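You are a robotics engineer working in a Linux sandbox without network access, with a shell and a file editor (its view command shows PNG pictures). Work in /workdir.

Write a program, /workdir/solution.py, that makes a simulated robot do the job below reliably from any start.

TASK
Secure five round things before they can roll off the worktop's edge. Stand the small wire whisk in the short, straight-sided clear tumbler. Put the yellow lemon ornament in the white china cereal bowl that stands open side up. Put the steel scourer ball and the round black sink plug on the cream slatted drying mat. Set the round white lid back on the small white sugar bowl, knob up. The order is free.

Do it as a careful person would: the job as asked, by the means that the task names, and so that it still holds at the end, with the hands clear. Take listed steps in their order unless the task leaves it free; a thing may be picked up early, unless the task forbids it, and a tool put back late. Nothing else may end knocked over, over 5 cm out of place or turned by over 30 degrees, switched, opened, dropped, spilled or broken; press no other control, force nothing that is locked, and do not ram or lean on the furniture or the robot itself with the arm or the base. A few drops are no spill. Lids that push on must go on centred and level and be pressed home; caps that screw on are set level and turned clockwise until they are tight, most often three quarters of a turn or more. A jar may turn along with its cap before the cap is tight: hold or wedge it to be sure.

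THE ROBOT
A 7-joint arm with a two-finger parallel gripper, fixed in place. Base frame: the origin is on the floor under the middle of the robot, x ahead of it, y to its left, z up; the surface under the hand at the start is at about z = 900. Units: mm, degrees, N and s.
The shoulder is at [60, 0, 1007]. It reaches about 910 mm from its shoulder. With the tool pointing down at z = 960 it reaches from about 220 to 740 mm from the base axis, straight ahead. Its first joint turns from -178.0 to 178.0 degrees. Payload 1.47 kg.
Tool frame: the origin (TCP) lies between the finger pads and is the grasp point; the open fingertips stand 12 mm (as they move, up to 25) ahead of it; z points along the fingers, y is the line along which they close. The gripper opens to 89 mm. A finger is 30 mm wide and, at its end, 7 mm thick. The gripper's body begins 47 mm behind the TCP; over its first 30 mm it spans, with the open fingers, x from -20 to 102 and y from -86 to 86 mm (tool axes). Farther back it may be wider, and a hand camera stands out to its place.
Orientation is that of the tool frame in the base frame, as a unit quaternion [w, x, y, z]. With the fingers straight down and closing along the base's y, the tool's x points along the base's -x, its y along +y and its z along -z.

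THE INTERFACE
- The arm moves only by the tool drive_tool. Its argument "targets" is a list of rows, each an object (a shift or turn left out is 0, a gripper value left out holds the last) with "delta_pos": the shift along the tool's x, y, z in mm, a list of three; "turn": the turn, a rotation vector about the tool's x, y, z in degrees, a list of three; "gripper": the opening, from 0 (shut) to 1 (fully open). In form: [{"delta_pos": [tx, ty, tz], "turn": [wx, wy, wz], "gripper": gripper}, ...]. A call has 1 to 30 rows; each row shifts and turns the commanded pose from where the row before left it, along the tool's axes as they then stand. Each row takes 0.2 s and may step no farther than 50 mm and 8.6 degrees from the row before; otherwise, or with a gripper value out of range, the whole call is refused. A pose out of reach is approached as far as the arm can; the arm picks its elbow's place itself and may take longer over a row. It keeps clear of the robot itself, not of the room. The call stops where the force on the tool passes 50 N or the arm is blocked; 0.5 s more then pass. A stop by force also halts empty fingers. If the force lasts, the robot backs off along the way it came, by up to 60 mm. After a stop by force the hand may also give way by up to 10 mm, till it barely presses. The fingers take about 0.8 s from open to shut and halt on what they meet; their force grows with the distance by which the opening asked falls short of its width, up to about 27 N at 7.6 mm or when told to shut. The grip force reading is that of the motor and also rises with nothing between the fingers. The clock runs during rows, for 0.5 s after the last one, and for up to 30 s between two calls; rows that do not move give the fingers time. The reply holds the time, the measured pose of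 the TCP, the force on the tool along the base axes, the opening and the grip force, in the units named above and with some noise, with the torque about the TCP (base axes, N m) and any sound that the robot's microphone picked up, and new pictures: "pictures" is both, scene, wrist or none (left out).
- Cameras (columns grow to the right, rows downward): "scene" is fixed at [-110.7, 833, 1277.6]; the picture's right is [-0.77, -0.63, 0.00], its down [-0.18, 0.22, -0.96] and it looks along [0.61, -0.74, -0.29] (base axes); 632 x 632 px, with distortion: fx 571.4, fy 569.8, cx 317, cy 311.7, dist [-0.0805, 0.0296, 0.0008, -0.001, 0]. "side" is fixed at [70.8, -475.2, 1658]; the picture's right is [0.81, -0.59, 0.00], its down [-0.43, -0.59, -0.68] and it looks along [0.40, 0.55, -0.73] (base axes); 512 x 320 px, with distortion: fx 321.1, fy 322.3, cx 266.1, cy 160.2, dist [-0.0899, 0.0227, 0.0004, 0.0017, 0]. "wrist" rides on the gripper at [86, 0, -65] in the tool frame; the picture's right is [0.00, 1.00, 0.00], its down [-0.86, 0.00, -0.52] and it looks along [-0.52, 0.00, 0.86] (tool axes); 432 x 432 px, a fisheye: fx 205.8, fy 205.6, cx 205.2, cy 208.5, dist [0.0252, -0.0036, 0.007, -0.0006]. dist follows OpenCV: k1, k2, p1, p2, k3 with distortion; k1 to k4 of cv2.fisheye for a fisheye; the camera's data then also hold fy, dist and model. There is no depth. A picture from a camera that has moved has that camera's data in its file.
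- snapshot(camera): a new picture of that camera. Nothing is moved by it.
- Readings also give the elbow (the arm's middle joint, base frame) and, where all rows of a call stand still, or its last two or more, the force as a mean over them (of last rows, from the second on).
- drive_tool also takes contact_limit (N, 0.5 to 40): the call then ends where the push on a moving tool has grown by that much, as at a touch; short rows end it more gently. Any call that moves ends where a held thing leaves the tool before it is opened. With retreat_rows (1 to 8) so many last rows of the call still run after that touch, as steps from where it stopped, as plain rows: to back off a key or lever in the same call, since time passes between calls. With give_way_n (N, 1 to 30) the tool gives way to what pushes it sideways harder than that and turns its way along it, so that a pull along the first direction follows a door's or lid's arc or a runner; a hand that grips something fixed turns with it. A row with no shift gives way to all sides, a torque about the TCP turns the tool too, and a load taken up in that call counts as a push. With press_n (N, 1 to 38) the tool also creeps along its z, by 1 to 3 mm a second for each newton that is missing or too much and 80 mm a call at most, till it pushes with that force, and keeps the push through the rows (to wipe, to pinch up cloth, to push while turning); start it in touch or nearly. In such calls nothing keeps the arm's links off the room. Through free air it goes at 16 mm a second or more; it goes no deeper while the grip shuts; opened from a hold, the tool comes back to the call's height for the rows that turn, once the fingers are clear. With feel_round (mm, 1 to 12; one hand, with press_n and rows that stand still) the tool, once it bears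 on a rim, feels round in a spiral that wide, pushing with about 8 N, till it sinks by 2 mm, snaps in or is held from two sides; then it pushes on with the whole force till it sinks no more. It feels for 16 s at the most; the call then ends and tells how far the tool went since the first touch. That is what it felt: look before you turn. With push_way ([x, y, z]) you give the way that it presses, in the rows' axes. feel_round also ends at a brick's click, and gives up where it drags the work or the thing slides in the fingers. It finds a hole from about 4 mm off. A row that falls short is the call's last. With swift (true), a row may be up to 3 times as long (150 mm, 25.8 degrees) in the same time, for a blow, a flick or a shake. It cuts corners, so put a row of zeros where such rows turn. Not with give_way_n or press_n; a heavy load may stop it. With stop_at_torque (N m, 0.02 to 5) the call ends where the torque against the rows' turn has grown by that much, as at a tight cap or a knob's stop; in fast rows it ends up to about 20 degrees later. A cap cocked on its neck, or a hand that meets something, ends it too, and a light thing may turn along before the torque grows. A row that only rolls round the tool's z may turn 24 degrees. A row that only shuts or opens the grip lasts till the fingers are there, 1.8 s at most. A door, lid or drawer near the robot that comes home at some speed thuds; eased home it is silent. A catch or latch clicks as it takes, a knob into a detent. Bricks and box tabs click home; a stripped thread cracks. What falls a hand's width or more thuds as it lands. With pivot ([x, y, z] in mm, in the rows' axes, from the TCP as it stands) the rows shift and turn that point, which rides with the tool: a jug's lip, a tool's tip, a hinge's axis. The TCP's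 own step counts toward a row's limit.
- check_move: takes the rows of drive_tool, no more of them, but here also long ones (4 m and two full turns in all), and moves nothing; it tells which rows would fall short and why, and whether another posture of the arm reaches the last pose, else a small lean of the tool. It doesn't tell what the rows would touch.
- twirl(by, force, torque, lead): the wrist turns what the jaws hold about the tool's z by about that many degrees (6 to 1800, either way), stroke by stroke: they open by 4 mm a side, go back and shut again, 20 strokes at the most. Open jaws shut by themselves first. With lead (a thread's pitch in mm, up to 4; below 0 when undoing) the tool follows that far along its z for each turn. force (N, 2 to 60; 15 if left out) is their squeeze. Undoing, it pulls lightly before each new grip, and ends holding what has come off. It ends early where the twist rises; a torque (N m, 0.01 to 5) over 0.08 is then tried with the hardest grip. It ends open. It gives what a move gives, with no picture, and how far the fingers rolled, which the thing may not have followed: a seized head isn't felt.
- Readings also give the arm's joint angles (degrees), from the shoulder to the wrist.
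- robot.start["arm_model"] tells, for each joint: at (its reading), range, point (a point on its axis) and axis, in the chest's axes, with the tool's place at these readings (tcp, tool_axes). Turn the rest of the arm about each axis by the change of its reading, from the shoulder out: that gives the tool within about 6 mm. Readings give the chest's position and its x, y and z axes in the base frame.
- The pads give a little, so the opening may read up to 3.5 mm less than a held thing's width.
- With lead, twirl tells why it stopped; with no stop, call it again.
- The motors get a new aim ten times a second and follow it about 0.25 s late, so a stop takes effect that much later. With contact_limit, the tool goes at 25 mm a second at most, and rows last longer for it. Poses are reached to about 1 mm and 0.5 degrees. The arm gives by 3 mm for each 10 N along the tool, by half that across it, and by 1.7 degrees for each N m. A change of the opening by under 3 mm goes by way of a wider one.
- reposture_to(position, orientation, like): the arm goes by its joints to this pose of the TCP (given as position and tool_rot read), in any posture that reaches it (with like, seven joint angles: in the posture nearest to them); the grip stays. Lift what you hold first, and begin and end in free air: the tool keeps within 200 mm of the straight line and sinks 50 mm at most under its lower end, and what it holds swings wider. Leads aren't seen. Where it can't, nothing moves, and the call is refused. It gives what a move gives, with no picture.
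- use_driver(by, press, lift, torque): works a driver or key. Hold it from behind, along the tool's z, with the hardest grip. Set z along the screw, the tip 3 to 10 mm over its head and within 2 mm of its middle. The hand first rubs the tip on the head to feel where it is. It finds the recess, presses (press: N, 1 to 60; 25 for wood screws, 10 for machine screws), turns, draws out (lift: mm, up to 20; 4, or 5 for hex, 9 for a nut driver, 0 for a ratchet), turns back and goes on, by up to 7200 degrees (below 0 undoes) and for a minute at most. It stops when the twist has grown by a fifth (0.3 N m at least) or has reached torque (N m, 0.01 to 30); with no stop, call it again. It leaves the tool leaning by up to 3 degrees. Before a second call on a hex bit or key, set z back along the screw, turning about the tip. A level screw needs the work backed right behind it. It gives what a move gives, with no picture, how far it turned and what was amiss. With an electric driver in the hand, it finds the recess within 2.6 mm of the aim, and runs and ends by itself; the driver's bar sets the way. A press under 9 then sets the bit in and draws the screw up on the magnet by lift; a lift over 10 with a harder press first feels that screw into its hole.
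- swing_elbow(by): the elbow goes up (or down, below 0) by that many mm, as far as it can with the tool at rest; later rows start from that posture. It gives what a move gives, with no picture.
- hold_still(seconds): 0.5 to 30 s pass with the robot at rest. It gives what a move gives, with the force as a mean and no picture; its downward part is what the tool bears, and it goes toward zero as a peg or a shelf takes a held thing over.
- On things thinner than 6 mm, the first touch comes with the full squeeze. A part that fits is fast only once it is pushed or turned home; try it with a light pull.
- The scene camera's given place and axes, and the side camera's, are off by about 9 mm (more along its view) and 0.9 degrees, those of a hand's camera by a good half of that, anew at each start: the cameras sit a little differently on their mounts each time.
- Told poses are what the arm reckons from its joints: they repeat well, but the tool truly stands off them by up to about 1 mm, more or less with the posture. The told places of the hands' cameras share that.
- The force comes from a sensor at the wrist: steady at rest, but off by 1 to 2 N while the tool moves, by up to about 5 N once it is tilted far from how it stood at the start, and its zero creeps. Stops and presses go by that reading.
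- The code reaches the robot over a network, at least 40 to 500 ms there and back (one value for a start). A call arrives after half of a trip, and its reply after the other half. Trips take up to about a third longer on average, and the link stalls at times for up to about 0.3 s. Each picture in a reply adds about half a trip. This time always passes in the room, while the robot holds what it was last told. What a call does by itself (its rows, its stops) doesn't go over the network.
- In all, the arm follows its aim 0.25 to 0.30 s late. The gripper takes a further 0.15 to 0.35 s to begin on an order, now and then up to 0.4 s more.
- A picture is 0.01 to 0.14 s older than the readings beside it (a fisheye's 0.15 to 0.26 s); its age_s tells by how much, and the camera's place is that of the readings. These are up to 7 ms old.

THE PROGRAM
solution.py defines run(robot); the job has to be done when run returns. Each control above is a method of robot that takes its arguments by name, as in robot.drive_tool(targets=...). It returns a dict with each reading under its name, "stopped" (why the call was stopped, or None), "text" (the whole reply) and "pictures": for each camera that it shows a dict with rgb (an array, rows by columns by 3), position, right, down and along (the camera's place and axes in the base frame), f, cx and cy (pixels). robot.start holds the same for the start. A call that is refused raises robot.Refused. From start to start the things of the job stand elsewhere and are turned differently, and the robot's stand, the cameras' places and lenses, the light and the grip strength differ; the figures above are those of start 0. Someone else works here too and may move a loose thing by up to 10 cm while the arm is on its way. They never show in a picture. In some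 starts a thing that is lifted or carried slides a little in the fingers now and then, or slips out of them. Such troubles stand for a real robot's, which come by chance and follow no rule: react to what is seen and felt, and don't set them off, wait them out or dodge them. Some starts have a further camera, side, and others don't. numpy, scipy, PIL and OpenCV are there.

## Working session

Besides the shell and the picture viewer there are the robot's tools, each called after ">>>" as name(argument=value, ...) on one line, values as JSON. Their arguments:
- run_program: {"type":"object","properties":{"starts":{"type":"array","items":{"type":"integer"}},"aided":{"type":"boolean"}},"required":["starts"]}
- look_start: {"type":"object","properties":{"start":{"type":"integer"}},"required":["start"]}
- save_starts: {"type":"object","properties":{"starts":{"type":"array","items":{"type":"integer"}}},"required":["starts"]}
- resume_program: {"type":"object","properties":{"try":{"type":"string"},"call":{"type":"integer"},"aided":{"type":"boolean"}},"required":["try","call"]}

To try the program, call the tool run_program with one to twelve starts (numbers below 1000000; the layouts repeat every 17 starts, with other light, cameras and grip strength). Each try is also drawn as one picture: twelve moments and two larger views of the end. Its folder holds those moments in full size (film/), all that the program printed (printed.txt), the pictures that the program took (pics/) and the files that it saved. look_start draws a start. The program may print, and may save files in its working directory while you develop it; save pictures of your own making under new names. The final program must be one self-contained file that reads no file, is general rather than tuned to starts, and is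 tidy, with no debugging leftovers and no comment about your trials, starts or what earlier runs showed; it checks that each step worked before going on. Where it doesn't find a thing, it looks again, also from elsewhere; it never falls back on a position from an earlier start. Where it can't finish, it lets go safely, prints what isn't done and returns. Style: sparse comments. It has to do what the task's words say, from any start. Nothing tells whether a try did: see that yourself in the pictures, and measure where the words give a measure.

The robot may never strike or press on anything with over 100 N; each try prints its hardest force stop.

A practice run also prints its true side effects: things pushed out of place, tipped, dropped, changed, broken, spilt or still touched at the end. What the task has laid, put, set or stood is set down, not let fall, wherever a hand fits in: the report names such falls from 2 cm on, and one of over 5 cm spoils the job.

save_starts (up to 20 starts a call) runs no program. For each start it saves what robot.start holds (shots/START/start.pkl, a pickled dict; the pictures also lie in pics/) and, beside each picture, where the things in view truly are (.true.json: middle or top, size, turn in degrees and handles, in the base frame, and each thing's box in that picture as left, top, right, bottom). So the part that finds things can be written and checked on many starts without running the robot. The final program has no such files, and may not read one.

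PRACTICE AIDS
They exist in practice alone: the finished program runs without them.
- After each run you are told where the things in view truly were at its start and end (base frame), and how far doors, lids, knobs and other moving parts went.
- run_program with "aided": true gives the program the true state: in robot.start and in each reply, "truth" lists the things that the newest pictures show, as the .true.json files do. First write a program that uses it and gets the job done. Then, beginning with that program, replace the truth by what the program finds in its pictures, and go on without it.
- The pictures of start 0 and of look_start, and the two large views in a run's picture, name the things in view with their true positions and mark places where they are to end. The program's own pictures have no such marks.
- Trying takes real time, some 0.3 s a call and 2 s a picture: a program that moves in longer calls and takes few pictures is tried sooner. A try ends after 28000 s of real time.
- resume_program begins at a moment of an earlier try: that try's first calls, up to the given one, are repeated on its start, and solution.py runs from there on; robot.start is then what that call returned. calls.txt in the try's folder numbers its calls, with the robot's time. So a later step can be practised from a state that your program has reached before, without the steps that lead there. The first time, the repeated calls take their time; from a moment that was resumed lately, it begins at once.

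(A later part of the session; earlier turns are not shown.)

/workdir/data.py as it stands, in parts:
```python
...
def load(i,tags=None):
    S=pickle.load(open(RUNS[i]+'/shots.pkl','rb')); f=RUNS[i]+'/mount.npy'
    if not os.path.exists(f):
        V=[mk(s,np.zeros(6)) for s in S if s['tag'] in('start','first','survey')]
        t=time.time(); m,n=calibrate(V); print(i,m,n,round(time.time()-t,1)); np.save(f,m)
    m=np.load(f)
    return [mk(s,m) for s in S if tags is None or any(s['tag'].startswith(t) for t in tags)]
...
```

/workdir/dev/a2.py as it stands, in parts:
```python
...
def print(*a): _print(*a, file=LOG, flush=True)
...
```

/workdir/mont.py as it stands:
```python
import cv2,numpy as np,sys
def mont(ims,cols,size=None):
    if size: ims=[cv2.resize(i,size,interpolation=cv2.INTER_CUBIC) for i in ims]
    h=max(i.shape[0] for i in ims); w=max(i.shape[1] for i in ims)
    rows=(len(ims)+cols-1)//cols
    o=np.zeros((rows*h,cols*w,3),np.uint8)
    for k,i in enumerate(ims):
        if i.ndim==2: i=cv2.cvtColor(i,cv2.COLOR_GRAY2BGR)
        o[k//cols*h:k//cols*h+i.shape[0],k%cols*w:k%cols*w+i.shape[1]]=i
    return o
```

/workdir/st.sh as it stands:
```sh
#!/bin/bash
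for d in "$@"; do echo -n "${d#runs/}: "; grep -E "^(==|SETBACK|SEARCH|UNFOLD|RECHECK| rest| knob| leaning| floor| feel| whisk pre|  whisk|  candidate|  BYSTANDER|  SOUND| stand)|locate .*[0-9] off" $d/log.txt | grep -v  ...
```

>>> run_program(starts=[60,61,62,63,64,65,66,67,68,69,70,71], aided=true)

```text
start 60: the program ran to its end; ended at 452 s after 185 calls; force stops 0; side effects: none; picture: runs/016_start60/film.png
truly, at the start (base frame, mm): mini whisk middle [477.0, 157.0, 908.0], turned -87.0 degrees; tumbler middle [800.0, -110.0, 946.0], turned -19.0 degrees; lemon ornament middle [476.0, -39.0, 923.0], turned -152.0 degrees; dirty bowl top [652.0, -166.0, 908.0], turned -172.0 degrees; steel scourer middle [333.0, -103.0, 917.0], turned 85.0 degrees; drying mat top [590.0, 300.0, 914.0], turned -90.0 degrees; sink plug middle [370.0, -200.0, 916.0], turned -90.0 degrees; sugar bowl lid middle [511.0, -248.0, 918.0], turned 84.0 degrees; sugar bowl middle [421.0, -438.0, 932.0], turned 145.0 degrees
truly, at the end (base frame, mm): mini whisk middle [825.0, -107.0, 982.0], turned 98.0 degrees; tumbler middle [800.0, -110.0, 946.0], turned -19.0 degrees; lemon ornament middle [656.0, -167.0, 931.0], turned -157.0 degrees; dirty bowl top [652.0, -166.0, 908.0], turned -172.0 degrees; steel scourer middle [549.0, 243.0, 931.0]; drying mat top [590.0, 300.0, 914.0], turned -90.0 degrees; sink plug middle [466.0, 274.0, 928.0], turned -54.0 degrees; sugar bowl lid middle [422.0, -438.0, 976.0], turned 44.0 degrees; sugar bowl middle [421.0, -438.0, 932.0], turned 145.0 degrees; chopping board middle [717.0, 215.0, 977.0], turned -90.0 degrees; bowl middle [716.0, 264.0, 949.0], turned -90.0 degrees; bottle cap middle [780.0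, 26.0, 1096.0], turned -90.0 degrees; tulip glass middle [554.0, 381.0, 980.0], turned -90.0 degrees; mat slat middle [651.0, 324.0, 908.0], turned to -0.0 degrees (shut 0.0, open 178.0); stone drying mat middle [596.0, 324.0, 908.0], turned -90.0 degrees; mat slat middle [706.0, 324.0, 908.0], turned to -0.0 degrees (shut 0.0, open 178.0)
truly, parts that move: mat slat turns from 0 (shut) to 178 (open) degrees: 1.6 at the start, 1.6 to 1.6 on the way, 1.6 at the end; mat slat turns from 0 (shut) to 178 (open) degrees: 1.6 at the start, 1.6 to 1.6 on the way, 1.6 at the end; mat slat turns from 0 (shut) to 178 (open) degrees: 0.1 at the start, 0 to 0.1 on the way, 0 at the end; mat slat turns from 0 (shut) to 178 (open) degrees: -0.1 at the start, -0.1 to -0 on the way, -0 at the end; pull spout slides from 0 (shut) to 5 (open) mm: -0 at the start, -0 to -0 on the way, -0 at the end; spray bottle trigger turns from 0 (shut) to 20 (open) degrees: -0 at the start, -0 to -0 on the way, -0 at the end; mat slat turns from 0 (shut) to 178 (open) degrees: -0.1 at the start, -0.1 to 1.6 on the way, 1.6 at the end; start button slides from 0 (shut) to 2 (open) mm: -0 at the start, -0 to -0 on the way, -0 at the end
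SETBACK the lemon slipped out
SETBACK the lid slipped out

start 61: the program ran to its end; ended at 349 s after 155 calls; force stops 0; side effects: none; picture: runs/016_start61/film.png
truly, at the start (base frame, mm): mini whisk middle [191.0, 555.0, 908.0], turned -42.0 degrees; tumbler middle [374.0, 432.0, 946.0], turned -37.0 degrees; lemon ornament middle [338.0, 533.0, 923.0], turned -132.0 degrees; dirty bowl top [653.0, 502.0, 908.0], turned -22.0 degrees; steel scourer middle [279.0, 282.0, 917.0], turned 62.0 degrees; drying mat top [169.0, 735.0, 914.0], turned -45.0 degrees; sink plug middle [521.0, 63.0, 916.0], turned 106.0 degrees; sugar bowl lid middle [589.0, 188.0, 918.0], turned 44.0 degrees; sugar bowl middle [487.0, 326.0, 932.0], turned -124.0 degrees; mat slat middle [41.0, 640.0, 907.0], turned to 1.6 degrees (shut 0.0, open 178.0); mat slat middle [79.0, 679.0, 907.0], turned to 1.6 degrees (shut 0.0, open 178.0)
truly, at the end (base frame, mm): mini whisk middle [460.0, 446.0, 982.0], turned -154.0 degrees; tumbler middle [471.0, 423.0, 946.0], turned -43.0 degrees; lemon ornament middle [655.0, 503.0, 931.0], turned -79.0 degrees; dirty bowl top [653.0, 502.0, 908.0], turned -22.0 degrees; steel scourer middle [121.0, 604.0, 929.0]; drying mat top [169.0, 735.0, 914.0], turned -45.0 degrees; sink plug middle [179.0, 673.0, 929.0], turned 177.0 degrees; sugar bowl lid middle [488.0, 326.0, 976.0], turned 57.0 degrees; sugar bowl middle [487.0, 326.0, 932.0], turned -124.0 degrees; bottle cap middle [498.0, 676.0, 1096.0], turned -45.0 degrees; drink bottle middle [498.0, 676.0, 1002.0], turned -45.0 degrees; chopping board middle [319.0, 765.0, 977.0], turned -45.0 degrees; bowl middle [284.0, 799.0, 949.0], turned -45.0 degrees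; tulip glass middle [87.0, 767.0, 980.0], turned -45.0 degrees; stone drying mat middle [157.0, 757.0, 908.0], turned -45.0 degrees; mat slat middle [118.0, 718.0, 908.0], turned to 0.1 degrees (shut 0.0, open 178.0)
truly, parts that move: mat slat turns from 0 (shut) to 178 (open) degrees: 1.6 at the start, 1.6 to 1.6 on the way, 1.6 at the end; mat slat turns from 0 (shut) to 178 (open) degrees: 1.6 at the start, 1.6 to 1.6 on the way, 1.6 at the end; mat slat turns from 0 (shut) to 178 (open) degrees: 1.6 at the start, 0.1 to 1.6 on the way, 0.1 at the end; mat slat turns from 0 (shut) to 178 (open) degrees: 0.1 at the start, 0 to 0.1 on the way, 0.1 at the end; pull spout slides from 0 (shut) to 5 (open) mm: -0 at the start, -0 to -0 on the way, -0 at the end; spray bottle trigger turns from 0 (shut) to 20 (open) degrees: -0 at the start, -0 to -0 on the way, -0 at the end; mat slat turns from 0 (shut) to 178 (open) degrees: -0.1 at the start, -0.1 to -0 on the way, -0.1 at the end

start 62: the program ran to its end; ended at 333 s after 145 calls; force stops 0; side effects: none; picture: runs/016_start62/film.png
truly, at the start (base frame, mm): mini whisk middle [261.0, 484.0, 908.0], turned -42.0 degrees; tumbler middle [477.0, 513.0, 946.0], turned -163.0 degrees; lemon ornament middle [322.0, 246.0, 923.0], turned -114.0 degrees; dirty bowl top [621.0, 405.0, 908.0], turned -104.0 degrees; steel scourer middle [456.0, 315.0, 917.0], turned 81.0 degrees; drying mat top [240.0, 665.0, 914.0], turned -45.0 degrees; sink plug middle [427.0, 106.0, 916.0], turned 177.0 degrees; sugar bowl lid middle [655.0, 14.0, 918.0], turned 129.0 degrees; sugar bowl middle [603.0, 176.0, 932.0], turned -154.0 degrees
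truly, at the end (base frame, mm): mini whisk middle [475.0, 538.0, 982.0], turned -176.0 degrees; tumbler middle [477.0, 513.0, 946.0], turned -163.0 degrees; lemon ornament middle [621.0, 406.0, 931.0], turned -122.0 degrees; dirty bowl top [621.0, 405.0, 908.0], turned -104.0 degrees; steel scourer middle [169.0, 555.0, 930.0]; drying mat top [240.0, 665.0, 914.0], turned -45.0 degrees; sink plug middle [249.0, 592.0, 929.0], turned -7.0 degrees; sugar bowl lid middle [602.0, 176.0, 976.0], turned 146.0 degrees; sugar bowl middle [603.0, 176.0, 932.0], turned -154.0 degrees; chopping board middle [390.0, 695.0, 977.0], turned -45.0 degrees; bottle cap middle [568.0, 606.0, 1096.0], turned -45.0 degrees; bowl middle [355.0, 729.0, 949.0], turned -45.0 degrees; tulip glass middle [157.0, 697.0, 980.0], turned -45.0 degrees; stone drying mat middle [228.0, 686.0, 908.0], turned -45.0 degrees; mat slat middle [189.0, 648.0, 908.0], turned to 0.0 degrees (shut 0.0, open 178.0); drink bottle middle [568.0, 606.0, 1002.0], turned -45.0 degrees
truly, parts that move: mat slat turns from 0 (shut) to 178 (open) degrees: 1.6 at the start, 1.6 to 1.6 on the way, 1.6 at the end; mat slat turns from 0 (shut) to 178 (open) degrees: 1.6 at the start, 1.6 to 1.6 on the way, 1.6 at the end; mat slat turns from 0 (shut) to 178 (open) degrees: 0.1 at the start, 0 to 0.1 on the way, 0 at the end; mat slat turns from 0 (shut) to 178 (open) degrees: -0.1 at the start, -0.1 to -0 on the way, -0 at the end; pull spout slides from 0 (shut) to 5 (open) mm: -0 at the start, -0 to -0 on the way, -0 at the end; mat slat turns from 0 (shut) to 178 (open) degrees: 1.6 at the start, -0 to 1.6 on the way, 0 at the end; spray bottle trigger turns from 0 (shut) to 20 (open) degrees: -0 at the start, -0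 to -0 on the way, -0 at the end; mat slat turns from 0 (shut) to 178 (open) degrees: -0 at the start, -0 to -0 on the way, -0 at the end

start 63: the program ran to its end; ended at 397 s after 172 calls; force stops 0; side effects: none; picture: runs/016_start63/film.png
truly, at the start (base frame, mm): mini whisk middle [297.0, 449.0, 908.0], turned -42.0 degrees; tumbler middle [489.0, 381.0, 946.0], turned -156.0 degrees; lemon ornament middle [384.0, 227.0, 923.0], turned 144.0 degrees; dirty bowl top [721.0, 405.0, 908.0], turned 53.0 degrees; steel scourer middle [580.0, 193.0, 917.0], turned -27.0 degrees; drying mat top [276.0, 629.0, 914.0], turned -45.0 degrees; sink plug middle [671.0, 99.0, 916.0], turned 35.0 degrees; sugar bowl lid middle [472.0, 88.0, 918.0], turned -172.0 degrees; sugar bowl middle [723.0, -24.0, 932.0], turned -27.0 degrees
truly, at the end (base frame, mm): mini whisk middle [297.0, 449.0, 908.0], turned -42.0 degrees; tumbler middle [489.0, 381.0, 946.0], turned -156.0 degrees; lemon ornament middle [721.0, 406.0, 931.0], turned 140.0 degrees; dirty bowl top [721.0, 405.0, 908.0], turned 53.0 degrees; steel scourer middle [285.0, 556.0, 931.0]; drying mat top [276.0, 629.0, 914.0], turned -45.0 degrees; sink plug middle [204.0, 516.0, 928.0], turned 70.0 degrees; sugar bowl lid middle [722.0, -24.0, 976.0], turned 173.0 degrees; sugar bowl middle [723.0, -24.0, 932.0], turned -27.0 degrees; bottle cap middle [604.0, 570.0, 1096.0], turned -45.0 degrees; chopping board middle [427.0, 660.0, 977.0], turned -45.0 degrees; bowl middle [390.0, 693.0, 949.0], turned -45.0 degrees; tulip glass middle [193.0, 661.0, 980.0], turned -45.0 degrees; drink bottle middle [604.0, 570.0, 1002.0], turned -45.0 degrees; stone drying mat middle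 [263.0, 651.0, 908.0], turned -45.0 degrees; mat slat middle [224.0, 612.0, 908.0], turned to 0.0 degrees (shut 0.0, open 178.0)
truly, parts that move: mat slat turns from 0 (shut) to 178 (open) degrees: 1.6 at the start, 1.6 to 1.6 on the way, 1.6 at the end; mat slat turns from 0 (shut) to 178 (open) degrees: 1.6 at the start, 1.6 to 1.6 on the way, 1.6 at the end; mat slat turns from 0 (shut) to 178 (open) degrees: 0.1 at the start, 0 to 0.1 on the way, 0 at the end; mat slat turns from 0 (shut) to 178 (open) degrees: -0.1 at the start, -0.1 to -0 on the way, -0 at the end; pull spout slides from 0 (shut) to 5 (open) mm: -0 at the start, -0 to -0 on the way, -0 at the end; cutlery drawer slides from 0 (shut) to 420 (open) mm: 0 at the start, 0 to 0 on the way, 0 at the end; spray bottle trigger turns from 0 (shut) to 20 (open) degrees: -0 at the start, -0 to -0 on the way, -0 at the end; mat slat turns from 0 (shut) to 178 (open) degrees: 0 at the start, 0 to 0 on the way, 0 at the end
SETBACK it is out of reach
SETBACK it is out of reach
SETBACK it is out of reach
SETBACK it is out of reach
SETBACK it is out of reach
SETBACK it is out of reach
SETBACK it is out of reach
SETBACK it is out of reach
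Not done: the whisk is not secured, as it is out of reach.

start 64: the program ran to its end; ended at 321 s after 148 calls; force stops 0; side effects: none; picture: runs/016_start64/film.png
truly, at the start (base frame, mm): mini whisk middle [332.0, 484.0, 908.0], turned -42.0 degrees; tumbler middle [449.0, 412.0, 946.0], turned 68.0 degrees; lemon ornament middle [370.0, 291.0, 923.0], turned 51.0 degrees; dirty bowl top [760.0, 397.0, 908.0], turned -121.0 degrees; steel scourer middle [571.0, 270.0, 917.0], turned 24.0 degrees; drying mat top [311.0, 665.0, 914.0], turned -45.0 degrees; sink plug middle [461.0, 143.0, 916.0], turned -21.0 degrees; sugar bowl lid middle [728.0, -75.0, 918.0], turned 28.0 degrees; sugar bowl middle [627.0, 103.0, 932.0], turned -47.0 degrees
truly, at the end (base frame, mm): mini whisk middle [429.0, 428.0, 982.0], turned -128.0 degrees; tumbler middle [449.0, 412.0, 946.0], turned 68.0 degrees; lemon ornament middle [760.0, 398.0, 931.0], turned 37.0 degrees; dirty bowl top [760.0, 397.0, 908.0], turned -121.0 degrees; steel scourer middle [244.0, 555.0, 930.0]; drying mat top [311.0, 665.0, 914.0], turned -45.0 degrees; sink plug middle [323.0, 591.0, 929.0], turned -5.0 degrees; sugar bowl lid middle [628.0, 103.0, 976.0], turned 45.0 degrees; sugar bowl middle [627.0, 103.0, 932.0], turned -47.0 degrees; tulip glass middle [228.0, 697.0, 980.0], turned -45.0 degrees; chopping board middle [461.0, 695.0, 977.0], turned -45.0 degrees; mat slat middle [260.0, 648.0, 908.0], turned to 0.0 degrees (shut 0.0, open 178.0); mat slat middle [221.0, 609.0, 907.0], turned to 1.6 degrees (shut 0.0, open 178.0); stone drying mat middle [298.0, 686.0, 908.0], turned -45.0 degrees; bowl middle [425.0, 729.0, 949.0], turned -45.0 degrees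; mat slat middle [182.0, 570.0, 907.0], turned to 1.6 degrees (shut 0.0, open 178.0)
truly, parts that move: mat slat turns from 0 (shut) to 178 (open) degrees: 1.6 at the start, 1.6 to 1.6 on the way, 1.6 at the end; mat slat turns from 0 (shut) to 178 (open) degrees: 1.6 at the start, 1.6 to 1.6 on the way, 1.6 at the end; mat slat turns from 0 (shut) to 178 (open) degrees: 0.1 at the start, 0 to 0.1 on the way, 0 at the end; pull spout slides from 0 (shut) to 5 (open) mm: -0 at the start, -0 to -0 on the way, -0 at the end; mat slat turns from 0 (shut) to 178 (open) degrees: 0.1 at the start, 0.1 to 0.1 on the way, 0.1 at the end; mat slat turns from 0 (shut) to 178 (open) degrees: -0.1 at the start, -0.1 to -0 on the way, -0.1 at the end; spray bottle trigger turns from 0 (shut) to 20 (open) degrees: -0 at the start, -0 to -0 on the way, -0 at the end

start 65: the program ran to its end; ended at 342 s after 147 calls; force stops 0; side effects: none; picture: runs/016_start65/film.png
truly, at the start (base frame, mm): mini whisk middle [261.0, 484.0, 908.0], turned -42.0 degrees; tumbler middle [433.0, 372.0, 946.0], turned 62.0 degrees; lemon ornament middle [276.0, 283.0, 923.0], turned 48.0 degrees; steel scourer middle [505.0, 296.0, 917.0], turned -52.0 degrees; drying mat top [240.0, 665.0, 914.0], turned -45.0 degrees; sink plug middle [491.0, 45.0, 916.0], turned -53.0 degrees; sugar bowl lid middle [668.0, -63.0, 918.0], turned -20.0 degrees; sugar bowl middle [587.0, 123.0, 932.0], turned -15.0 degrees
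truly, at the end (base frame, mm): mini whisk middle [412.0, 386.0, 983.0], turned -122.0 degrees; tumbler middle [433.0, 372.0, 946.0], turned 62.0 degrees; lemon ornament middle [689.0, 458.0, 931.0], turned 31.0 degrees; dirty bowl top [688.0, 458.0, 908.0], turned -164.0 degrees; steel scourer middle [250.0, 588.0, 931.0]; drying mat top [240.0, 665.0, 914.0], turned -45.0 degrees; sink plug middle [172.0, 551.0, 928.0], turned 4.0 degrees; sugar bowl lid middle [586.0, 123.0, 976.0], turned -1.0 degrees; sugar bowl middle [587.0, 123.0, 932.0], turned -15.0 degrees; chopping board middle [390.0, 695.0, 977.0], turned -45.0 degrees; bottle cap middle [568.0, 606.0, 1096.0], turned -45.0 degrees; bowl middle [355.0, 729.0, 949.0], turned -45.0 degrees; tulip glass middle [157.0, 697.0, 980.0], turned -45.0 degrees; stone drying mat middle [228.0, 686.0, 908.0], turned -45.0 degrees; mat slat middle [189.0, 648.0, 908.0], turned to 0.0 degrees (shut 0.0, open 178.0); drink bottle middle [568.0, 606.0, 1002.0], turned -45.0 degrees
truly, parts that move: mat slat turns from 0 (shut) to 178 (open) degrees: 1.6 at the start, 1.6 to 1.6 on the way, 1.6 at the end; mat slat turns from 0 (shut) to 178 (open) degrees: 1.6 at the start, 1.6 to 1.6 on the way, 1.6 at the end; mat slat turns from 0 (shut) to 178 (open) degrees: 0.1 at the start, 0 to 0.1 on the way, 0 at the end; mat slat turns from 0 (shut) to 178 (open) degrees: -0.1 at the start, -0.1 to -0 on the way, -0 at the end; pull spout slides from 0 (shut) to 5 (open) mm: -0 at the start, -0 to -0 on the way, -0 at the end; mat slat turns from 0 (shut) to 178 (open) degrees: 0.1 at the start, 0 to 0.1 on the way, 0 at the end; cutlery drawer slides from 0 (shut) to 420 (open) mm: 0 at the start, 0 to 0 on the way,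 0 at the end; spray bottle trigger turns from 0 (shut) to 20 (open) degrees: -0 at the start, -0 to -0 on the way, -0 at the end

start 66: the program ran to its end; ended at 334 s after 149 calls; force stops 0; side effects: none; picture: runs/016_start66/film.png
truly, at the start (base frame, mm): mini whisk middle [477.0, 207.0, 908.0], turned -87.0 degrees; tumbler middle [596.0, -9.0, 946.0], turned -90.0 degrees; lemon ornament middle [418.0, 74.0, 923.0], turned 157.0 degrees; dirty bowl top [764.0, -130.0, 908.0], turned -20.0 degrees; steel scourer middle [490.0, -51.0, 917.0], turned 83.0 degrees; drying mat top [590.0, 350.0, 914.0], turned -90.0 degrees; sink plug middle [377.0, -65.0, 916.0], turned 121.0 degrees; sugar bowl lid middle [355.0, -362.0, 918.0], turned -85.0 degrees; sugar bowl middle [510.0, -230.0, 932.0], turned -90.0 degrees; bottle cap middle [780.0, 76.0, 1096.0], turned -90.0 degrees
truly, at the end (base frame, mm): mini whisk middle [592.0, 15.0, 983.0], turned -165.0 degrees; tumbler middle [596.0, -9.0, 946.0], turned -90.0 degrees; lemon ornament middle [765.0, -130.0, 931.0], turned 135.0 degrees; dirty bowl top [764.0, -130.0, 908.0], turned -20.0 degrees; steel scourer middle [551.0, 290.0, 931.0]; drying mat top [590.0, 350.0, 914.0], turned -90.0 degrees; sink plug middle [464.0, 322.0, 928.0], turned 126.0 degrees; sugar bowl lid middle [510.0, -230.0, 976.0], turned -61.0 degrees; sugar bowl middle [510.0, -230.0, 932.0], turned -90.0 degrees; bottle cap middle [780.0, 76.0, 1096.0], turned -90.0 degrees; chopping board middle [717.0, 265.0, 977.0], turned -90.0 degrees; bowl middle [716.0, 314.0, 949.0], turned -90.0 degrees; drink bottle middle [780.0, 76.0, 1002.0], turned -90.0 degrees; tulip glass middle [554.0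, 431.0, 980.0], turned -90.0 degrees; mat slat middle [651.0, 374.0, 908.0], turned to -0.0 degrees (shut 0.0, open 178.0); stone drying mat middle [596.0, 374.0, 908.0], turned -90.0 degrees
truly, parts that move: mat slat turns from 0 (shut) to 178 (open) degrees: 1.6 at the start, 1.6 to 1.6 on the way, 1.6 at the end; mat slat turns from 0 (shut) to 178 (open) degrees: 1.6 at the start, 1.6 to 1.6 on the way, 1.6 at the end; mat slat turns from 0 (shut) to 178 (open) degrees: 0.1 at the start, 0 to 0.1 on the way, 0 at the end; mat slat turns from 0 (shut) to 178 (open) degrees: -0.1 at the start, -0.1 to -0 on the way, -0 at the end; pull spout slides from 0 (shut) to 5 (open) mm: -0 at the start, -0 to -0 on the way, -0 at the end; spray bottle trigger turns from 0 (shut) to 20 (open) degrees: -0 at the start, -0 to -0 on the way, -0 at the end; mat slat turns from 0 (shut) to 178 (open) degrees: -0.1 at the start, -0.1 to 1.6 on the way, -0 at the end

start 67: the program ran to its end; ended at 337 s after 156 calls; force stops 0; side effects: none; picture: runs/016_start67/film.png
truly, at the start (base frame, mm): mini whisk middle [262.0, 555.0, 908.0], turned -42.0 degrees; tumbler middle [386.0, 547.0, 946.0], turned -130.0 degrees; lemon ornament middle [508.0, 358.0, 923.0], turned 45.0 degrees; dirty bowl top [652.0, 464.0, 908.0], turned 12.0 degrees; steel scourer middle [375.0, 304.0, 917.0], turned -45.0 degrees; drying mat top [240.0, 735.0, 914.0], turned -45.0 degrees; sink plug middle [438.0, 226.0, 916.0], turned -45.0 degrees; sugar bowl lid middle [600.0, 17.0, 918.0], turned -53.0 degrees; sugar bowl middle [634.0, 223.0, 932.0], turned -142.0 degrees
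truly, at the end (base frame, mm): mini whisk middle [373.0, 569.0, 982.0], turned -147.0 degrees; tumbler middle [386.0, 547.0, 946.0], turned -130.0 degrees; lemon ornament middle [653.0, 465.0, 931.0], turned 44.0 degrees; dirty bowl top [652.0, 464.0, 908.0], turned 12.0 degrees; steel scourer middle [170.0, 618.0, 929.0]; drying mat top [240.0, 735.0, 914.0], turned -45.0 degrees; sink plug middle [253.0, 658.0, 929.0], turned 44.0 degrees; sugar bowl lid middle [635.0, 223.0, 976.0], turned -29.0 degrees; sugar bowl middle [634.0, 223.0, 932.0], turned -142.0 degrees; bottle cap middle [569.0, 676.0, 1096.0], turned -45.0 degrees; chopping board middle [390.0, 765.0, 977.0], turned -45.0 degrees; tulip glass middle [158.0, 767.0, 980.0], turned -45.0 degrees; bowl middle [355.0, 799.0, 949.0], turned -45.0 degrees; drink bottle middle [569.0, 676.0, 1002.0], turned -45.0 degrees; mat slat middle [189.0, 718.0, 908.0], turned to 0.0 degrees (shut 0.0, open 178.0); mat slat middle [150.0, 679.0, 907.0], turned to 1.6 degrees (shut 0.0, open 178.0)
truly, parts that move: mat slat turns from 0 (shut) to 178 (open) degrees: 1.6 at the start, 1.6 to 1.6 on the way, 1.6 at the end; mat slat turns from 0 (shut) to 178 (open) degrees: 1.6 at the start, 1.6 to 1.6 on the way, 1.6 at the end; mat slat turns from 0 (shut) to 178 (open) degrees: 0.1 at the start, 0 to 0.1 on the way, 0 at the end; pull spout slides from 0 (shut) to 5 (open) mm: -0 at the start, -0 to -0 on the way, -0 at the end; start button slides from 0 (shut) to 2 (open) mm: -0 at the start, -0 to -0 on the way, -0 at the end; power button slides from 0 (shut) to 2 (open) mm: -0 at the start, -0 to -0 on the way, -0 at the end; mat slat turns from 0 (shut) to 178 (open) degrees: -0.1 at the start, -0.1 to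 -0 on the way, -0 at the end; cutlery drawer slides from 0 (shut) to 420 (open) mm: 0 at the start, 0 to 0 on the way, 0 at the end

start 68: the program ran to its end; ended at 350 s after 147 calls; force stops 0; side effects: none; picture: runs/016_start68/film.png
truly, at the start (base frame, mm): mini whisk middle [477.0, 307.0, 908.0], turned -87.0 degrees; tumbler middle [628.0, 141.0, 946.0], turned 103.0 degrees; lemon ornament middle [507.0, 188.0, 923.0], turned 91.0 degrees; dirty bowl top [744.0, -55.0, 908.0], turned 88.0 degrees; steel scourer middle [517.0, -15.0, 917.0], turned -2.0 degrees; drying mat top [590.0, 450.0, 914.0], turned -90.0 degrees; sink plug middle [401.0, 12.0, 916.0], turned -64.0 degrees; sugar bowl lid middle [335.0, -253.0, 918.0], turned -73.0 degrees; sugar bowl middle [470.0, -131.0, 932.0], turned -94.0 degrees
truly, at the end (base frame, mm): mini whisk middle [632.0, 166.0, 983.0], turned 176.0 degrees; tumbler middle [628.0, 141.0, 946.0], turned 103.0 degrees; lemon ornament middle [746.0, -54.0, 931.0], turned 59.0 degrees; dirty bowl top [744.0, -55.0, 908.0], turned 88.0 degrees; steel scourer middle [549.0, 391.0, 931.0]; drying mat top [590.0, 450.0, 914.0], turned -90.0 degrees; sink plug middle [461.0, 387.0, 928.0], turned -53.0 degrees; sugar bowl lid middle [470.0, -130.0, 976.0], turned -49.0 degrees; sugar bowl middle [470.0, -131.0, 932.0], turned -93.0 degrees; bottle cap middle [780.0, 176.0, 1096.0], turned -90.0 degrees; drink bottle middle [780.0, 176.0, 1002.0], turned -90.0 degrees; chopping board middle [717.0, 365.0, 977.0], turned -90.0 degrees; bowl middle [716.0, 414.0, 949.0], turned -90.0 degrees; pull spout middle [930.0, -20.0, 1119.0], slid to -0.0 (shut 0.0, open 5.0); mat slat middle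 [651.0, 474.0, 908.0], turned to -0.0 degrees (shut 0.0, open 178.0); cereal bowl middle [744.0, -55.0, 934.0], turned 88.0 degrees
truly, parts that move: mat slat turns from 0 (shut) to 178 (open) degrees: 1.6 at the start, -0.1 to 1.6 on the way, -0 at the end; mat slat turns from 0 (shut) to 178 (open) degrees: 1.6 at the start, 1.6 to 1.6 on the way, 1.6 at the end; mat slat turns from 0 (shut) to 178 (open) degrees: 1.6 at the start, 1.6 to 1.6 on the way, 1.6 at the end; mat slat turns from 0 (shut) to 178 (open) degrees: 0.1 at the start, 0 to 0.1 on the way, 0 at the end; pull spout slides from 0 (shut) to 5 (open) mm: -0 at the start, -0 to -0 on the way, -0 at the end; spray bottle trigger turns from 0 (shut) to 20 (open) degrees: -0 at the start, -0 to -0 on the way, -0 at the end; mat slat turns from 0 (shut) to 178 (open) degrees: -0.1 at the start, -0.1 to -0 on the way, -0 at the end

start 69: the program ran to its end; ended at 342 s after 147 calls; force stops 0; side effects: none; picture: runs/016_start69/film.png
truly, at the start (base frame, mm): mini whisk middle [297.0, 520.0, 908.0], turned -42.0 degrees; tumbler middle [667.0, 308.0, 946.0], turned 150.0 degrees; lemon ornament middle [281.0, 341.0, 923.0], turned -64.0 degrees; dirty bowl top [688.0, 514.0, 908.0], turned -56.0 degrees; steel scourer middle [386.0, 231.0, 917.0], turned -54.0 degrees; drying mat top [275.0, 700.0, 914.0], turned -45.0 degrees; sink plug middle [510.0, 328.0, 916.0], turned 13.0 degrees; sugar bowl lid middle [473.0, 135.0, 918.0], turned -85.0 degrees; sugar bowl middle [672.0, 37.0, 932.0], turned 163.0 degrees
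truly, at the end (base frame, mm): mini whisk middle [685.0, 326.0, 982.0], turned 143.0 degrees; tumbler middle [667.0, 308.0, 946.0], turned 150.0 degrees; lemon ornament middle [689.0, 514.0, 931.0], turned -81.0 degrees; dirty bowl top [688.0, 514.0, 908.0], turned -56.0 degrees; steel scourer middle [289.0, 625.0, 931.0]; drying mat top [275.0, 700.0, 914.0], turned -45.0 degrees; sink plug middle [212.0, 589.0, 928.0], turned 24.0 degrees; sugar bowl lid middle [672.0, 37.0, 976.0], turned -100.0 degrees; sugar bowl middle [672.0, 37.0, 932.0], turned 163.0 degrees; chopping board middle [425.0, 730.0, 977.0], turned -45.0 degrees; tulip glass middle [193.0, 732.0, 980.0], turned -45.0 degrees; bottle cap middle [604.0, 641.0, 1096.0], turned -45.0 degrees; bowl middle [390.0, 764.0, 949.0], turned -45.0 degrees; mat slat middle [224.0, 683.0, 908.0], turned to 0.0 degrees (shut 0.0, open 178.0); mat slat middle [185.0, 644.0, 907.0], turned to 1.6 degrees (shut 0.0, open 178.0); stone drying mat middle [263.0, 722.0, 908.0], turned -45.0 degrees
truly, parts that move: mat slat turns from 0 (shut) to 178 (open) degrees: 1.6 at the start, 1.6 to 1.6 on the way, 1.6 at the end; mat slat turns from 0 (shut) to 178 (open) degrees: 1.6 at the start, 1.6 to 1.6 on the way, 1.6 at the end; mat slat turns from 0 (shut) to 178 (open) degrees: 0.1 at the start, 0 to 0.1 on the way, 0 at the end; mat slat turns from 0 (shut) to 178 (open) degrees: 1.6 at the start, 1.6 to 1.6 on the way, 1.6 at the end; pull spout slides from 0 (shut) to 5 (open) mm: -0 at the start, -0 to -0 on the way, -0 at the end; start button slides from 0 (shut) to 2 (open) mm: -0 at the start, -0 to -0 on the way, -0 at the end; power button slides from 0 (shut) to 2 (open) mm: -0 at the start, -0 to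 -0 on the way, -0 at the end; mat slat turns from 0 (shut) to 178 (open) degrees: -0.1 at the start, -0.1 to -0 on the way, -0 at the end

start 70: the program ran to its end; ended at 339 s after 162 calls; force stops 0; side effects: none; picture: runs/016_start70/film.png
truly, at the start (base frame, mm): mini whisk middle [261.0, 484.0, 908.0], turned -42.0 degrees; tumbler middle [422.0, 473.0, 946.0], turned 57.0 degrees; lemon ornament middle [199.0, 313.0, 923.0], turned 135.0 degrees; dirty bowl top [617.0, 404.0, 908.0], turned -43.0 degrees; steel scourer middle [375.0, 233.0, 917.0], turned -45.0 degrees; drying mat top [240.0, 665.0, 914.0], turned -45.0 degrees; sink plug middle [463.0, 182.0, 916.0], turned 39.0 degrees; sugar bowl lid middle [663.0, 102.0, 918.0], turned 6.0 degrees; sugar bowl middle [518.0, 33.0, 932.0], turned 101.0 degrees; mat slat middle [111.0, 570.0, 907.0], turned to 1.6 degrees (shut 0.0, open 178.0); mat slat middle [150.0, 609.0, 907.0], turned to 1.6 degrees (shut 0.0, open 178.0); tulip glass middle [157.0, 697.0, 980.0], turned -45.0 degrees; mat slat middle [189.0, 648.0, 908.0], turned to 0.1 degrees (shut 0.0, open 178.0)
truly, at the end (base frame, mm): mini whisk middle [404.0, 491.0, 982.0], turned -138.0 degrees; tumbler middle [422.0, 473.0, 946.0], turned 57.0 degrees; lemon ornament middle [619.0, 405.0, 931.0], turned 105.0 degrees; dirty bowl top [617.0, 404.0, 908.0], turned -43.0 degrees; steel scourer middle [252.0, 592.0, 931.0]; drying mat top [240.0, 665.0, 914.0], turned -45.0 degrees; sink plug middle [173.0, 552.0, 928.0], turned 63.0 degrees; sugar bowl lid middle [517.0, 32.0, 976.0], turned 35.0 degrees; sugar bowl middle [518.0, 33.0, 932.0], turned 101.0 degrees; chopping board middle [390.0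, 695.0, 977.0], turned -45.0 degrees; bottle cap middle [568.0, 606.0, 1096.0], turned -45.0 degrees; bowl middle [355.0, 729.0, 949.0], turned -45.0 degrees; tulip glass middle [157.0, 697.0, 980.0], turned -45.0 degrees; stone drying mat middle [228.0, 686.0, 908.0], turned -45.0 degrees; mat slat middle [189.0, 648.0, 908.0], turned to 0.0 degrees (shut 0.0, open 178.0); drink bottle middle [568.0, 606.0, 1002.0], turned -45.0 degrees
truly, parts that move: mat slat turns from 0 (shut) to 178 (open) degrees: 1.6 at the start, 1.6 to 1.6 on the way, 1.6 at the end; mat slat turns from 0 (shut) to 178 (open) degrees: 1.6 at the start, 1.6 to 1.6 on the way, 1.6 at the end; mat slat turns from 0 (shut) to 178 (open) degrees: 0.1 at the start, 0 to 0.1 on the way, 0 at the end; mat slat turns from 0 (shut) to 178 (open) degrees: -0.1 at the start, -0.1 to -0 on the way, -0 at the end; pull spout slides from 0 (shut) to 5 (open) mm: -0 at the start, -0 to -0 on the way, -0 at the end; mat slat turns from 0 (shut) to 178 (open) degrees: 0.1 at the start, 0 to 1.6 on the way, 0 at the end; start button slides from 0 (shut) to 2 (open) mm: -0 at the start, -0 to -0 on the way, -0 at the end; power button slides from 0 (shut) to 2 (open) mm: -0 at the start, -0 to -0 on the way, -0 at the end
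SETBACK the fingers missed the lid

start 71: the program ran to its end; ended at 595 s after 245 calls; force stops 0; side effects: scourer was dropped, not set down; steel scourer was let fall 13 cm into its place; picture: runs/016_start71/film.png
truly, at the start (base frame, mm): mini whisk middle [484.0, -191.0, 908.0], turned -132.0 degrees; tumbler middle [506.0, -435.0, 946.0], turned -36.0 degrees; lemon ornament middle [380.0, -264.0, 923.0], turned -172.0 degrees; dirty bowl top [400.0, -598.0, 908.0], turned 47.0 degrees; steel scourer middle [203.0, -315.0, 917.0], turned -168.0 degrees; drying mat top [665.0, -170.0, 914.0], turned -135.0 degrees; sink plug middle [295.0, -394.0, 916.0], turned -114.0 degrees; sugar bowl lid middle [206.0, -508.0, 918.0], turned 3.0 degrees; sugar bowl middle [49.0, -653.0, 932.0], turned -29.0 degrees; cereal bowl middle [400.0, -598.0, 934.0], turned 47.0 degrees
truly, at the end (base frame, mm): mini whisk middle [530.0, -428.0, 982.0], turned -113.0 degrees; tumbler middle [506.0, -435.0, 946.0], turned -36.0 degrees; lemon ornament middle [401.0, -599.0, 931.0], turned 167.0 degrees; dirty bowl top [400.0, -598.0, 908.0], turned 47.0 degrees; steel scourer middle [518.0, -150.0, 930.0]; drying mat top [665.0, -170.0, 914.0], turned -135.0 degrees; sink plug middle [592.0, -179.0, 929.0], turned -178.0 degrees; sugar bowl lid middle [51.0, -655.0, 976.0], turned -14.0 degrees; sugar bowl middle [51.0, -655.0, 932.0], turned -35.0 degrees; chopping board middle [695.0, -320.0, 977.0], turned -135.0 degrees; bottle cap middle [605.0, -498.0, 1096.0], turned -135.0 degrees; bowl middle [728.0, -284.0, 949.0], turned -135.0 degrees; tulip glass middle [697.0, -87.0, 980.0], turned -135.0 degrees; mat slat middle [725.0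, -196.0, 908.0], turned to -0.0 degrees (shut 0.0, open 178.0); stone drying mat middle [686.0, -157.0, 908.0], turned -135.0 degrees; mat slat middle [764.0, -235.0, 908.0], turned to -0.0 degrees (shut 0.0, open 178.0)
truly, parts that move: mat slat turns from 0 (shut) to 178 (open) degrees: 1.6 at the start, 1.6 to 1.6 on the way, 1.6 at the end; mat slat turns from 0 (shut) to 178 (open) degrees: 1.6 at the start, 1.6 to 1.6 on the way, 1.6 at the end; mat slat turns from 0 (shut) to 178 (open) degrees: 0.1 at the start, 0 to 0.1 on the way, 0 at the end; mat slat turns from 0 (shut) to 178 (open) degrees: -0.1 at the start, -0.1 to -0 on the way, -0 at the end; pull spout slides from 0 (shut) to 5 (open) mm: -0 at the start, -0 to -0 on the way, -0 at the end; spray bottle trigger turns from 0 (shut) to 20 (open) degrees: -0 at the start, -0 to -0 on the way, -0 at the end; mat slat turns from 0 (shut) to 178 (open) degrees: -0.1 at the start, -0.1 to -0 on the way, -0 at the end; start button slides from 0 (shut) to 2 (open) mm: -0 at the start, -0 to -0 on the way, -0 at the end
SETBACK the lid sits high
SETBACK it is out of reach
SETBACK the whisk is not to be seen clearly
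SETBACK the fingers did not get down beside the whisk
```

```bash
cd /workdir; N=60 ./st.sh runs/016_start6[03] runs/016_start7[01] | cut -c1-1300; echo; sed -n '/== scourer/,/== sink plug/p' runs/016_start71/log.txt | sed -E 's/ J .*\]//' | cut -c1-170 | head -50
```

```text
016_start60: =scourer|r 1.1|=plug|r -0.1|=lemon|SETBACK the lemon slipped out|=lemon|r 0.0|=lid|SETBACK the lid slipped out|=lid|r -0.2|knob True 1.5|=whisk|SEARCH whisk|c False [(0.25, 'off [-7. -1.]'), (0.12, 'off [-81. 417.]'), (0.11, 'o|w 0.33 0.43|w 0.33 0.41|pre 25 0.36|floor 2.4|stand roll -165|r 9.5|leaning 0.49|
016_start63: =scourer|r 2.5|=plug|r -0.2|=lemon|r -0.0|=lid|r 0.2|knob True 1.0|=whisk|SEARCH whisk|c False [(0.13, 'off [-43.9 171.8]'), (0.12, 'off [-1.4 -0.7]'), (0.08|w 0.21 0.23|w 0.18 0.22|SETBACK it is out of reach|=whisk|w 0.19 0.21|SETBACK it is out of reach|=whisk|w 0.18 0.21|SETBACK it is out of reach|=whisk|w 0.19 0.22|SETBACK it is out of reach|=whisk|w 0.2 0.21|SETBACK it is out of reach|=whisk|w 0.19 0.21|SETBACK it is out of reach|=whisk|w 0.2 0.21|SETBACK it is out of reach|=whisk|w 0.19 0.21|SETBACK it is out of reach|
016_start70: =scourer|r 1.1|=plug|r -0.3|=lemon|r -0.0|=lid|SETBACK the fingers missed the lid|=lid|r -0.2|knob True 0.1|=whisk|SEARCH whisk|c False [(0.16, 'off [-2.2 -1.8]'), (0.12, 'off [-94.1 327.8]'), (0.1,|w 0.26 0.34|w 0.27 0.35|pre 35 0.28|floor 0.9|stand roll -107|r 1.8|leaning 0.43|
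016_start71: =scourer|r 3.7|=plug|r 0.3|=lemon|r 0.2|=lid|r 2.9|feel None|r 3.0|knob True 2.6|SETBACK the lid sits high|=lid|r 1.1|knob True 1.4|=whisk|SEARCH whisk|c False [(0.15, 'off [211.   -3.3]'), (0.1, 'off [278.9  67.4]'), (0.1|w 0.24 0.3|w 0.14 0.3|SETBACK it is out of reach|=whisk|w 0.14 0.3|w 0.16 0.31|w 0.13 0.36|w 0.18 0.33|w 0.13 0.15|w 0.17 0.31|w 0.13 0.31|w 0.16 0.19|SEARCH whisk|w 0.14 0.18|w 0.14 0.3|w 0.2 0.22|SETBACK the whisk is not to be seen clearly|=whisk|SEARCH whisk|c True [(0.15, 'off [ 5.9 -1.9]'), (0.06, 'off [116.2  74.5]'), (0.02,|w 0.38 0.32|w 0.36 0.33|pre 35 0.34|SETBACK the fingers did not get down beside the whisk|=whisk|w 0.41 0.33|pre 35 0.41|floor 1.5|stand roll -122|r 6.6|leaning 0.47|

== scourer 31.2
 plan 0 0 0
 go 64.3 [ 202.8 -313.8 1179.7] err [-0.2 -0.2 -0.1] 0.1 F [-0.3, 0.4, 0.3] w 88.7 0.0 
 go 70.2 [ 202.8 -313.8 1048.9] err [ 0.1 -0.2 -0.1] 0.1 F [-0.4, 0.3, 0.1] w 88.7 0.0 
 shot 10 pick
  spot scourer [ 201.  -311.5  900. ] off [-2.   3.5]
 grip 89 88.7 0.0 
 go 75.4 [ 201.  -311.5  983.9] err [-0.4 -0.   0.1] 0.1 F [-0.2, 0.0, -0.1] w 88.7 0.1 
 shot 11 pick
  close (array([ 201.5, -313.1,  900. ]), 'off [-1.5  1.9]')
 go 77.8 [ 201.  -311.5  968.9] err [-0.   0.6  0.4] 0.0 F [-0.2, 0.1, 0.1] w 88.7 0.1 
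 go 80.1 [ 201.  -311.5  928.9] err [ 0.3  0.4 -0.4] 0.1 F [-0.1, 0.2, 0.3] w 88.7 0.0 
 grip 40 43.1 11.9 
 go 83.0 [ 201.1 -311.4  953.8] err [-0.1  0.4 -0.1] 0.3 F [-0.9, -0.1, -0.4] w 42.8 11.1 
  true [204.0, -316.0, 936.0] None None
 place roll -105
 go 84.3 [ 201.1 -311.3  994.2] err [-0.2  0.2  0.6] 0.5 F [-0.6, 1.0, 0.3] w 42.8 10.8 
 go 87.5 [ 592.6 -179.5  994.2] err [ 0.2 -0.4 -0.7] 0.3 F [-0.2, 0.6, -0.4] w 42.8 10.0 
 go 89.0 [ 592.6 -179.5  974.2] err [-0.3 -0.1  0.2] 0.2 F [-0.2, 0.3, -0.1] w 42.4 9.6 
 go 90.4 [ 592.6 -179.5  958.2] err [-0.1 -0.4  0.2] 0.3 F [-0.4, 0.4, -0.4] w 42.4 10.2 
 go 92.6 [ 592.6 -179.5  924.2] err [ 0.2 -0.2 23.7] 0.3 F [-0.1, 0.6, 2.3] w 42.8 10.1 stopped in row 8: the force on the tool changed by as much as was asked; the comma
 rest 3.7
  true [588.0, -185.0, 930.0] None None
 grip 84 83.6 0.1 
 go 95.6 [ 592.8 -179.7 1017.9] err [-0.2  0.2 -1.1] 0.4 F [-0.2, 0.2, -0.3] w 83.6 0.2 
 grip 89 88.3 0.2 
 go 98.2 [ 592.7 -179.6 1093. ] err [-0.   0.9 -0.4] 0.2 F [-0.7, 0.0, -0.2] w 88.3 0.1 
 go 102.1 [ 535.9 -160.4 1093. ] err [-0.2  0.4 -0.5] 0.3 F [-0.2, 0.3, -0.4] w 88.7 0.1 
 go 103.2 [ 535.9 -160.4 1083. ] err [0.1 0.3 0.4] 0.2 F [-0.2, 0.1, 0.2] w 88.7 0.0 
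 shot 12 is_secured/overlook
  spot scourer [ 516.1 -148.2  913. ] off [-1.9  1.8]
== sink plug 104.0
```

```bash
cd /workdir && sed -n '/== whisk/,$p' runs/016_start63/log.txt | sed -E 's/np.float64|array//g' | cut -c1-190 | head -32; for d in runs/016*; do echo -n "${d#runs/016_} "; grep -h "candidates False" $d/log.txt | head -1 | sed -E 's/np.float64|array//g' | cut -c20-150; done
```

```text
== whisk 235.8
SEARCH whisk
  candidates False [(0.13, 'off [-43.9 171.8]'), (0.12, 'off [-1.4 -0.7]'), (0.08, 'off [-407.3  427.8]'), (0.07, 'off [-152.8  317.5]')]
 go 263.5 [ 235.3  563.5 1127.9] err [ 1.8 -0.   2.6] 0.4 F [-0.8, -0.3, 0.1] w 88.8 0.1 J [88, 11, -18, 81, 4, 72, -2] 
 go 266.9 [ 235.3  563.5 1080. ] err [0.3 0.8 0.8] 0.3 F [-0.3, -0.6, 0.5] w 88.8 0.1 J [88, 10, -17, 90, 3, 64, -2] 
 shot 27 search_whisk/overlook
  whisk 0.21 0.23 [257.5 616.7 919. ] 314.0000000000023 off [-39.5 167.7]
 go 272.9 [ 235.4  563.8 1089.2] err [-0.   0.4  0.2] 0.2 F [-0.9, -0.7, 0.0] w 88.8 0.0 J [87, 10, -17, 89, 3, 65, -2] 
 go 277.1 [ 209.2  593.5 1089.2] err [ 0.4 -0.3  0.5] 0.2 F [0.1, -1.0, -0.1] w 88.8 0.0 J [90, 40, -29, 41, 14, 103, 115] 
 shot 28 pick_whisk
  whisk 0.18 0.22 [258.2 616.5 919. ] 316.00000000000307 off [-38.8 167.5]
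SETBACK it is out of reach
 go 284.4 [ 193.2  529.4 1179.3] err [0.2 0.6 0.6] 0.2 F [0.4, 0.0, -0.3] w 88.8 0.1 J [92, 30, -29, 41, 10, 112, 115] 
 grip 89 88.8 0.1 
== whisk 285.2
 go 286.3 [ 193.3  531.  1179.5] err [ 0.2  0.3 -0.1] 0.2 F [0.5, -0.6, 0.2] w 88.8 0.1 J [91, 30, -29, 40, 10, 113, 113] 
 go 291.4 [ 209.4  595.  1089.2] err [-0.9  0.  -0.3] 0.2 F [0.1, -0.3, 0.4] w 88.8 0.1 J [89, 40, -26, 41, 12, 103, 114] 
 shot 29 pick_whisk
  whisk 0.19 0.21 [255.4 619.6 919. ] 316.00000000000153 off [-41.6 170.6]
SETBACK it is out of reach
 go 298.3 [ 193.1  531.  1179.1] err [-0.8  0.6  0.3] 0.1 F [-0.3, -0.2, -0.1] w 88.8 0.1 J [91, 30, -27, 41, 9, 112, 114] 
 grip 89 88.8 0.0 
== whisk 299.1
 go 300.2 [ 190.4  531.  1179.2] err [0.  0.5 0.3] 0.4 F [0.2, -0.3, 0.4] w 88.8 0.0 J [90, 31, -27, 39, 10, 113, 114] 
 go 305.3 [ 206.1  595.1 1089.2] err [-0.  0.  0.] 0.4 F [0.2, -0.6, 0.2] w 88.8 0.1 J [90, 41, -30, 39, 15, 104, 113] 
 shot 30 pick_whisk
  whisk 0.18 0.21 [255.6 619.7 919. ] 317.00000000000307 off [-41.4 170.7]
SETBACK it is out of reach
 go 312.7 [ 190.4  531.  1179.2] err [-0.3  0.  -0.8] 0.2 F [0.0, -0.3, 0.4] w 88.8 0.2 J [93, 30, -31, 41, 11, 113, 113] 
 grip 89 88.8 0.1 
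== whisk 313.5
 go 314.6 [ 190.8  533.3 1179. ] err [-0.2 -0.5  0.2] 0.2 F [-0.2, -0.6, 0.2] w 88.8 0.0 J [92, 31, -30, 39, 11, 113, 112] 
start60 [(0.25, 'off [-7. -1.]'), (0.12, 'off [-81. 417.]'), (0.11, 'off [179. 399.]'), (0.11, 'off [ 43. 293.]')]
start61 [(0.24, 'off [-0.1  0.8]'), (0.1, 'off [-323.9  279.4]'), (0.1, 'off [-96.2  82.8]'), (0.09, 'off [-280.1  377. ]')]
start62 [(0.17, 'off [-2.2 -1.8]'), (0.14, 'off [-355.8  238.7]'), (0.11, 'off [-246.9  302.3]'), (0.1, 'off [-99.8 324.9]')]
start63 [(0.13, 'off [-43.9 171.8]'), (0.12, 'off [-1.4 -0.7]'), (0.08, 'off [-407.3  427.8]'), (0.07, 'off [-152.8  317.5]')]
start64 [(0.21, 'off [ -8.1 -10.2]'), (0.14, 'off [-15.2 141.1]'), (0.13, 'off [-254.2  216. ]'), (0.11, 'off [-81.7 207.6]')]
start65 [(0.24, 'off [-6.4 -8.8]'), (0.14, 'off [-355.8  238.7]'), (0.1, 'off [-244.  308.]'), (0.1, 'off [-386.9  416.9]')]
start66 [(0.25, 'off [-3. -1.]'), (0.13, 'off [-79. 423.]'), (0.12, 'off [ 135. -903.]'), (0.1, 'off [ 45. 389.]')]
start67 [(0.26, 'off [-0.4 -2. ]'), (0.12, 'off [-119.2  102.6]'), (0.1, 'off [ 619.1 -454.6]'), (0.09, 'off [-297.4  286.5]')]
start68 [(0.22, 'off [-9. -1.]'), (0.11, 'off [ -1. 407.]'), (0.09, 'off [ 77. 353.]'), (0.07, 'off [ 307. -843.]')]
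start69 [(0.22, 'off [ -9.9 -12.3]'), (0.14, 'off [-391.8  392.2]'), (0.1, 'off [-52.3 112.2]'), (0.09, 'off [-188.1  301.7]')]
start70 [(0.16, 'off [-2.2 -1.8]'), (0.12, 'off [-94.1 327.8]'), (0.1, 'off [-306.3  299.5]'), (0.09, 'off [-467.5  302.3]')]
start71 [(0.15, 'off [211.   -3.3]'), (0.1, 'off [278.9  67.4]'), (0.1, 'off [73.8 99.9]'), (0.09, 'off [257.7 365.8]')]
```

```bash
cd /workdir && python - <<'E'
import pickle,cv2,numpy as np,sys
from mont import mont
ims=[]
for d,ii in (('016_start63',[27,28]),('016_start71',[10,11,12])):
    S=pickle.load(open('/workdir/runs/'+d+'/shots.pkl','rb'))
    for i in ii:
        im=np.ascontiguousarray(S[i]['pic']['rgb'][...,::-1]); cv2.putText(im,f"{d} {i}",(2,425),0,0.5,(0,0,255),1); ims.append(im)
S=pickle.load(open('/workdir/runs/016_start71/shots.pkl','rb'))
i=[k for k,s in enumerate(S) if 'search_whisk' in s['tag']][0]; print(i,S[i]['truth']['mini whisk'], S[9]['truth']['mini whisk'],S[12]['truth']['mini whisk'])
ims.append(np.ascontiguousarray(S[i]['pic']['rgb'][...,::-1]))
cv2.imwrite('/workdir/v/a.png',mont(ims,3))
E
ls runs/016_start71/film; grep -n " 9[2-9]\.\| 10[0-4]\." runs/016_start71/calls.txt; cat runs/016_start71/printed.txt
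```

```text
27 {'name': 'mini whisk', 'centre': [465.0, -206.0, 908.0], 'size': [19.0, 176.0, 19.0], 'yaw': 43.0, 'tilt': 135, 'foot_top_z': [891.0, 926.0]} {'name': 'mini whisk', 'centre': [484.0, -191.0, 908.0], 'size': [19.0, 176.0, 19.0], 'yaw': -132.0, 'tilt': 3, 'foot_top_z': [894.0, 922.0]} {'name': 'mini whisk', 'centre': [465.0, -206.0, 908.0], 'size': [19.0, 176.0, 19.0], 'yaw': 43.0, 'tilt': 135, 'foot_top_z': [891.0, 926.0]}
00_0s.png
01_23s.png
02_75s.png
03_93s.png
04_115s.png
05_145s.png
06_183s.png
07_237s.png
08_324s.png
09_389s.png
10_490s.png
11_595s.png
35:35 92.6 s drive_tool
36:36 94.3 s drive_tool
37:37 95.6 s drive_tool
38:38 96.6 s drive_tool
39:39 98.2 s drive_tool
40:40 102.1 s drive_tool
41:41 103.2 s drive_tool
42:42 104.0 s drive_tool
SETBACK the lid sits high
SETBACK it is out of reach
SETBACK the whisk is not to be seen clearly
SETBACK the fingers did not get down beside the whisk
```

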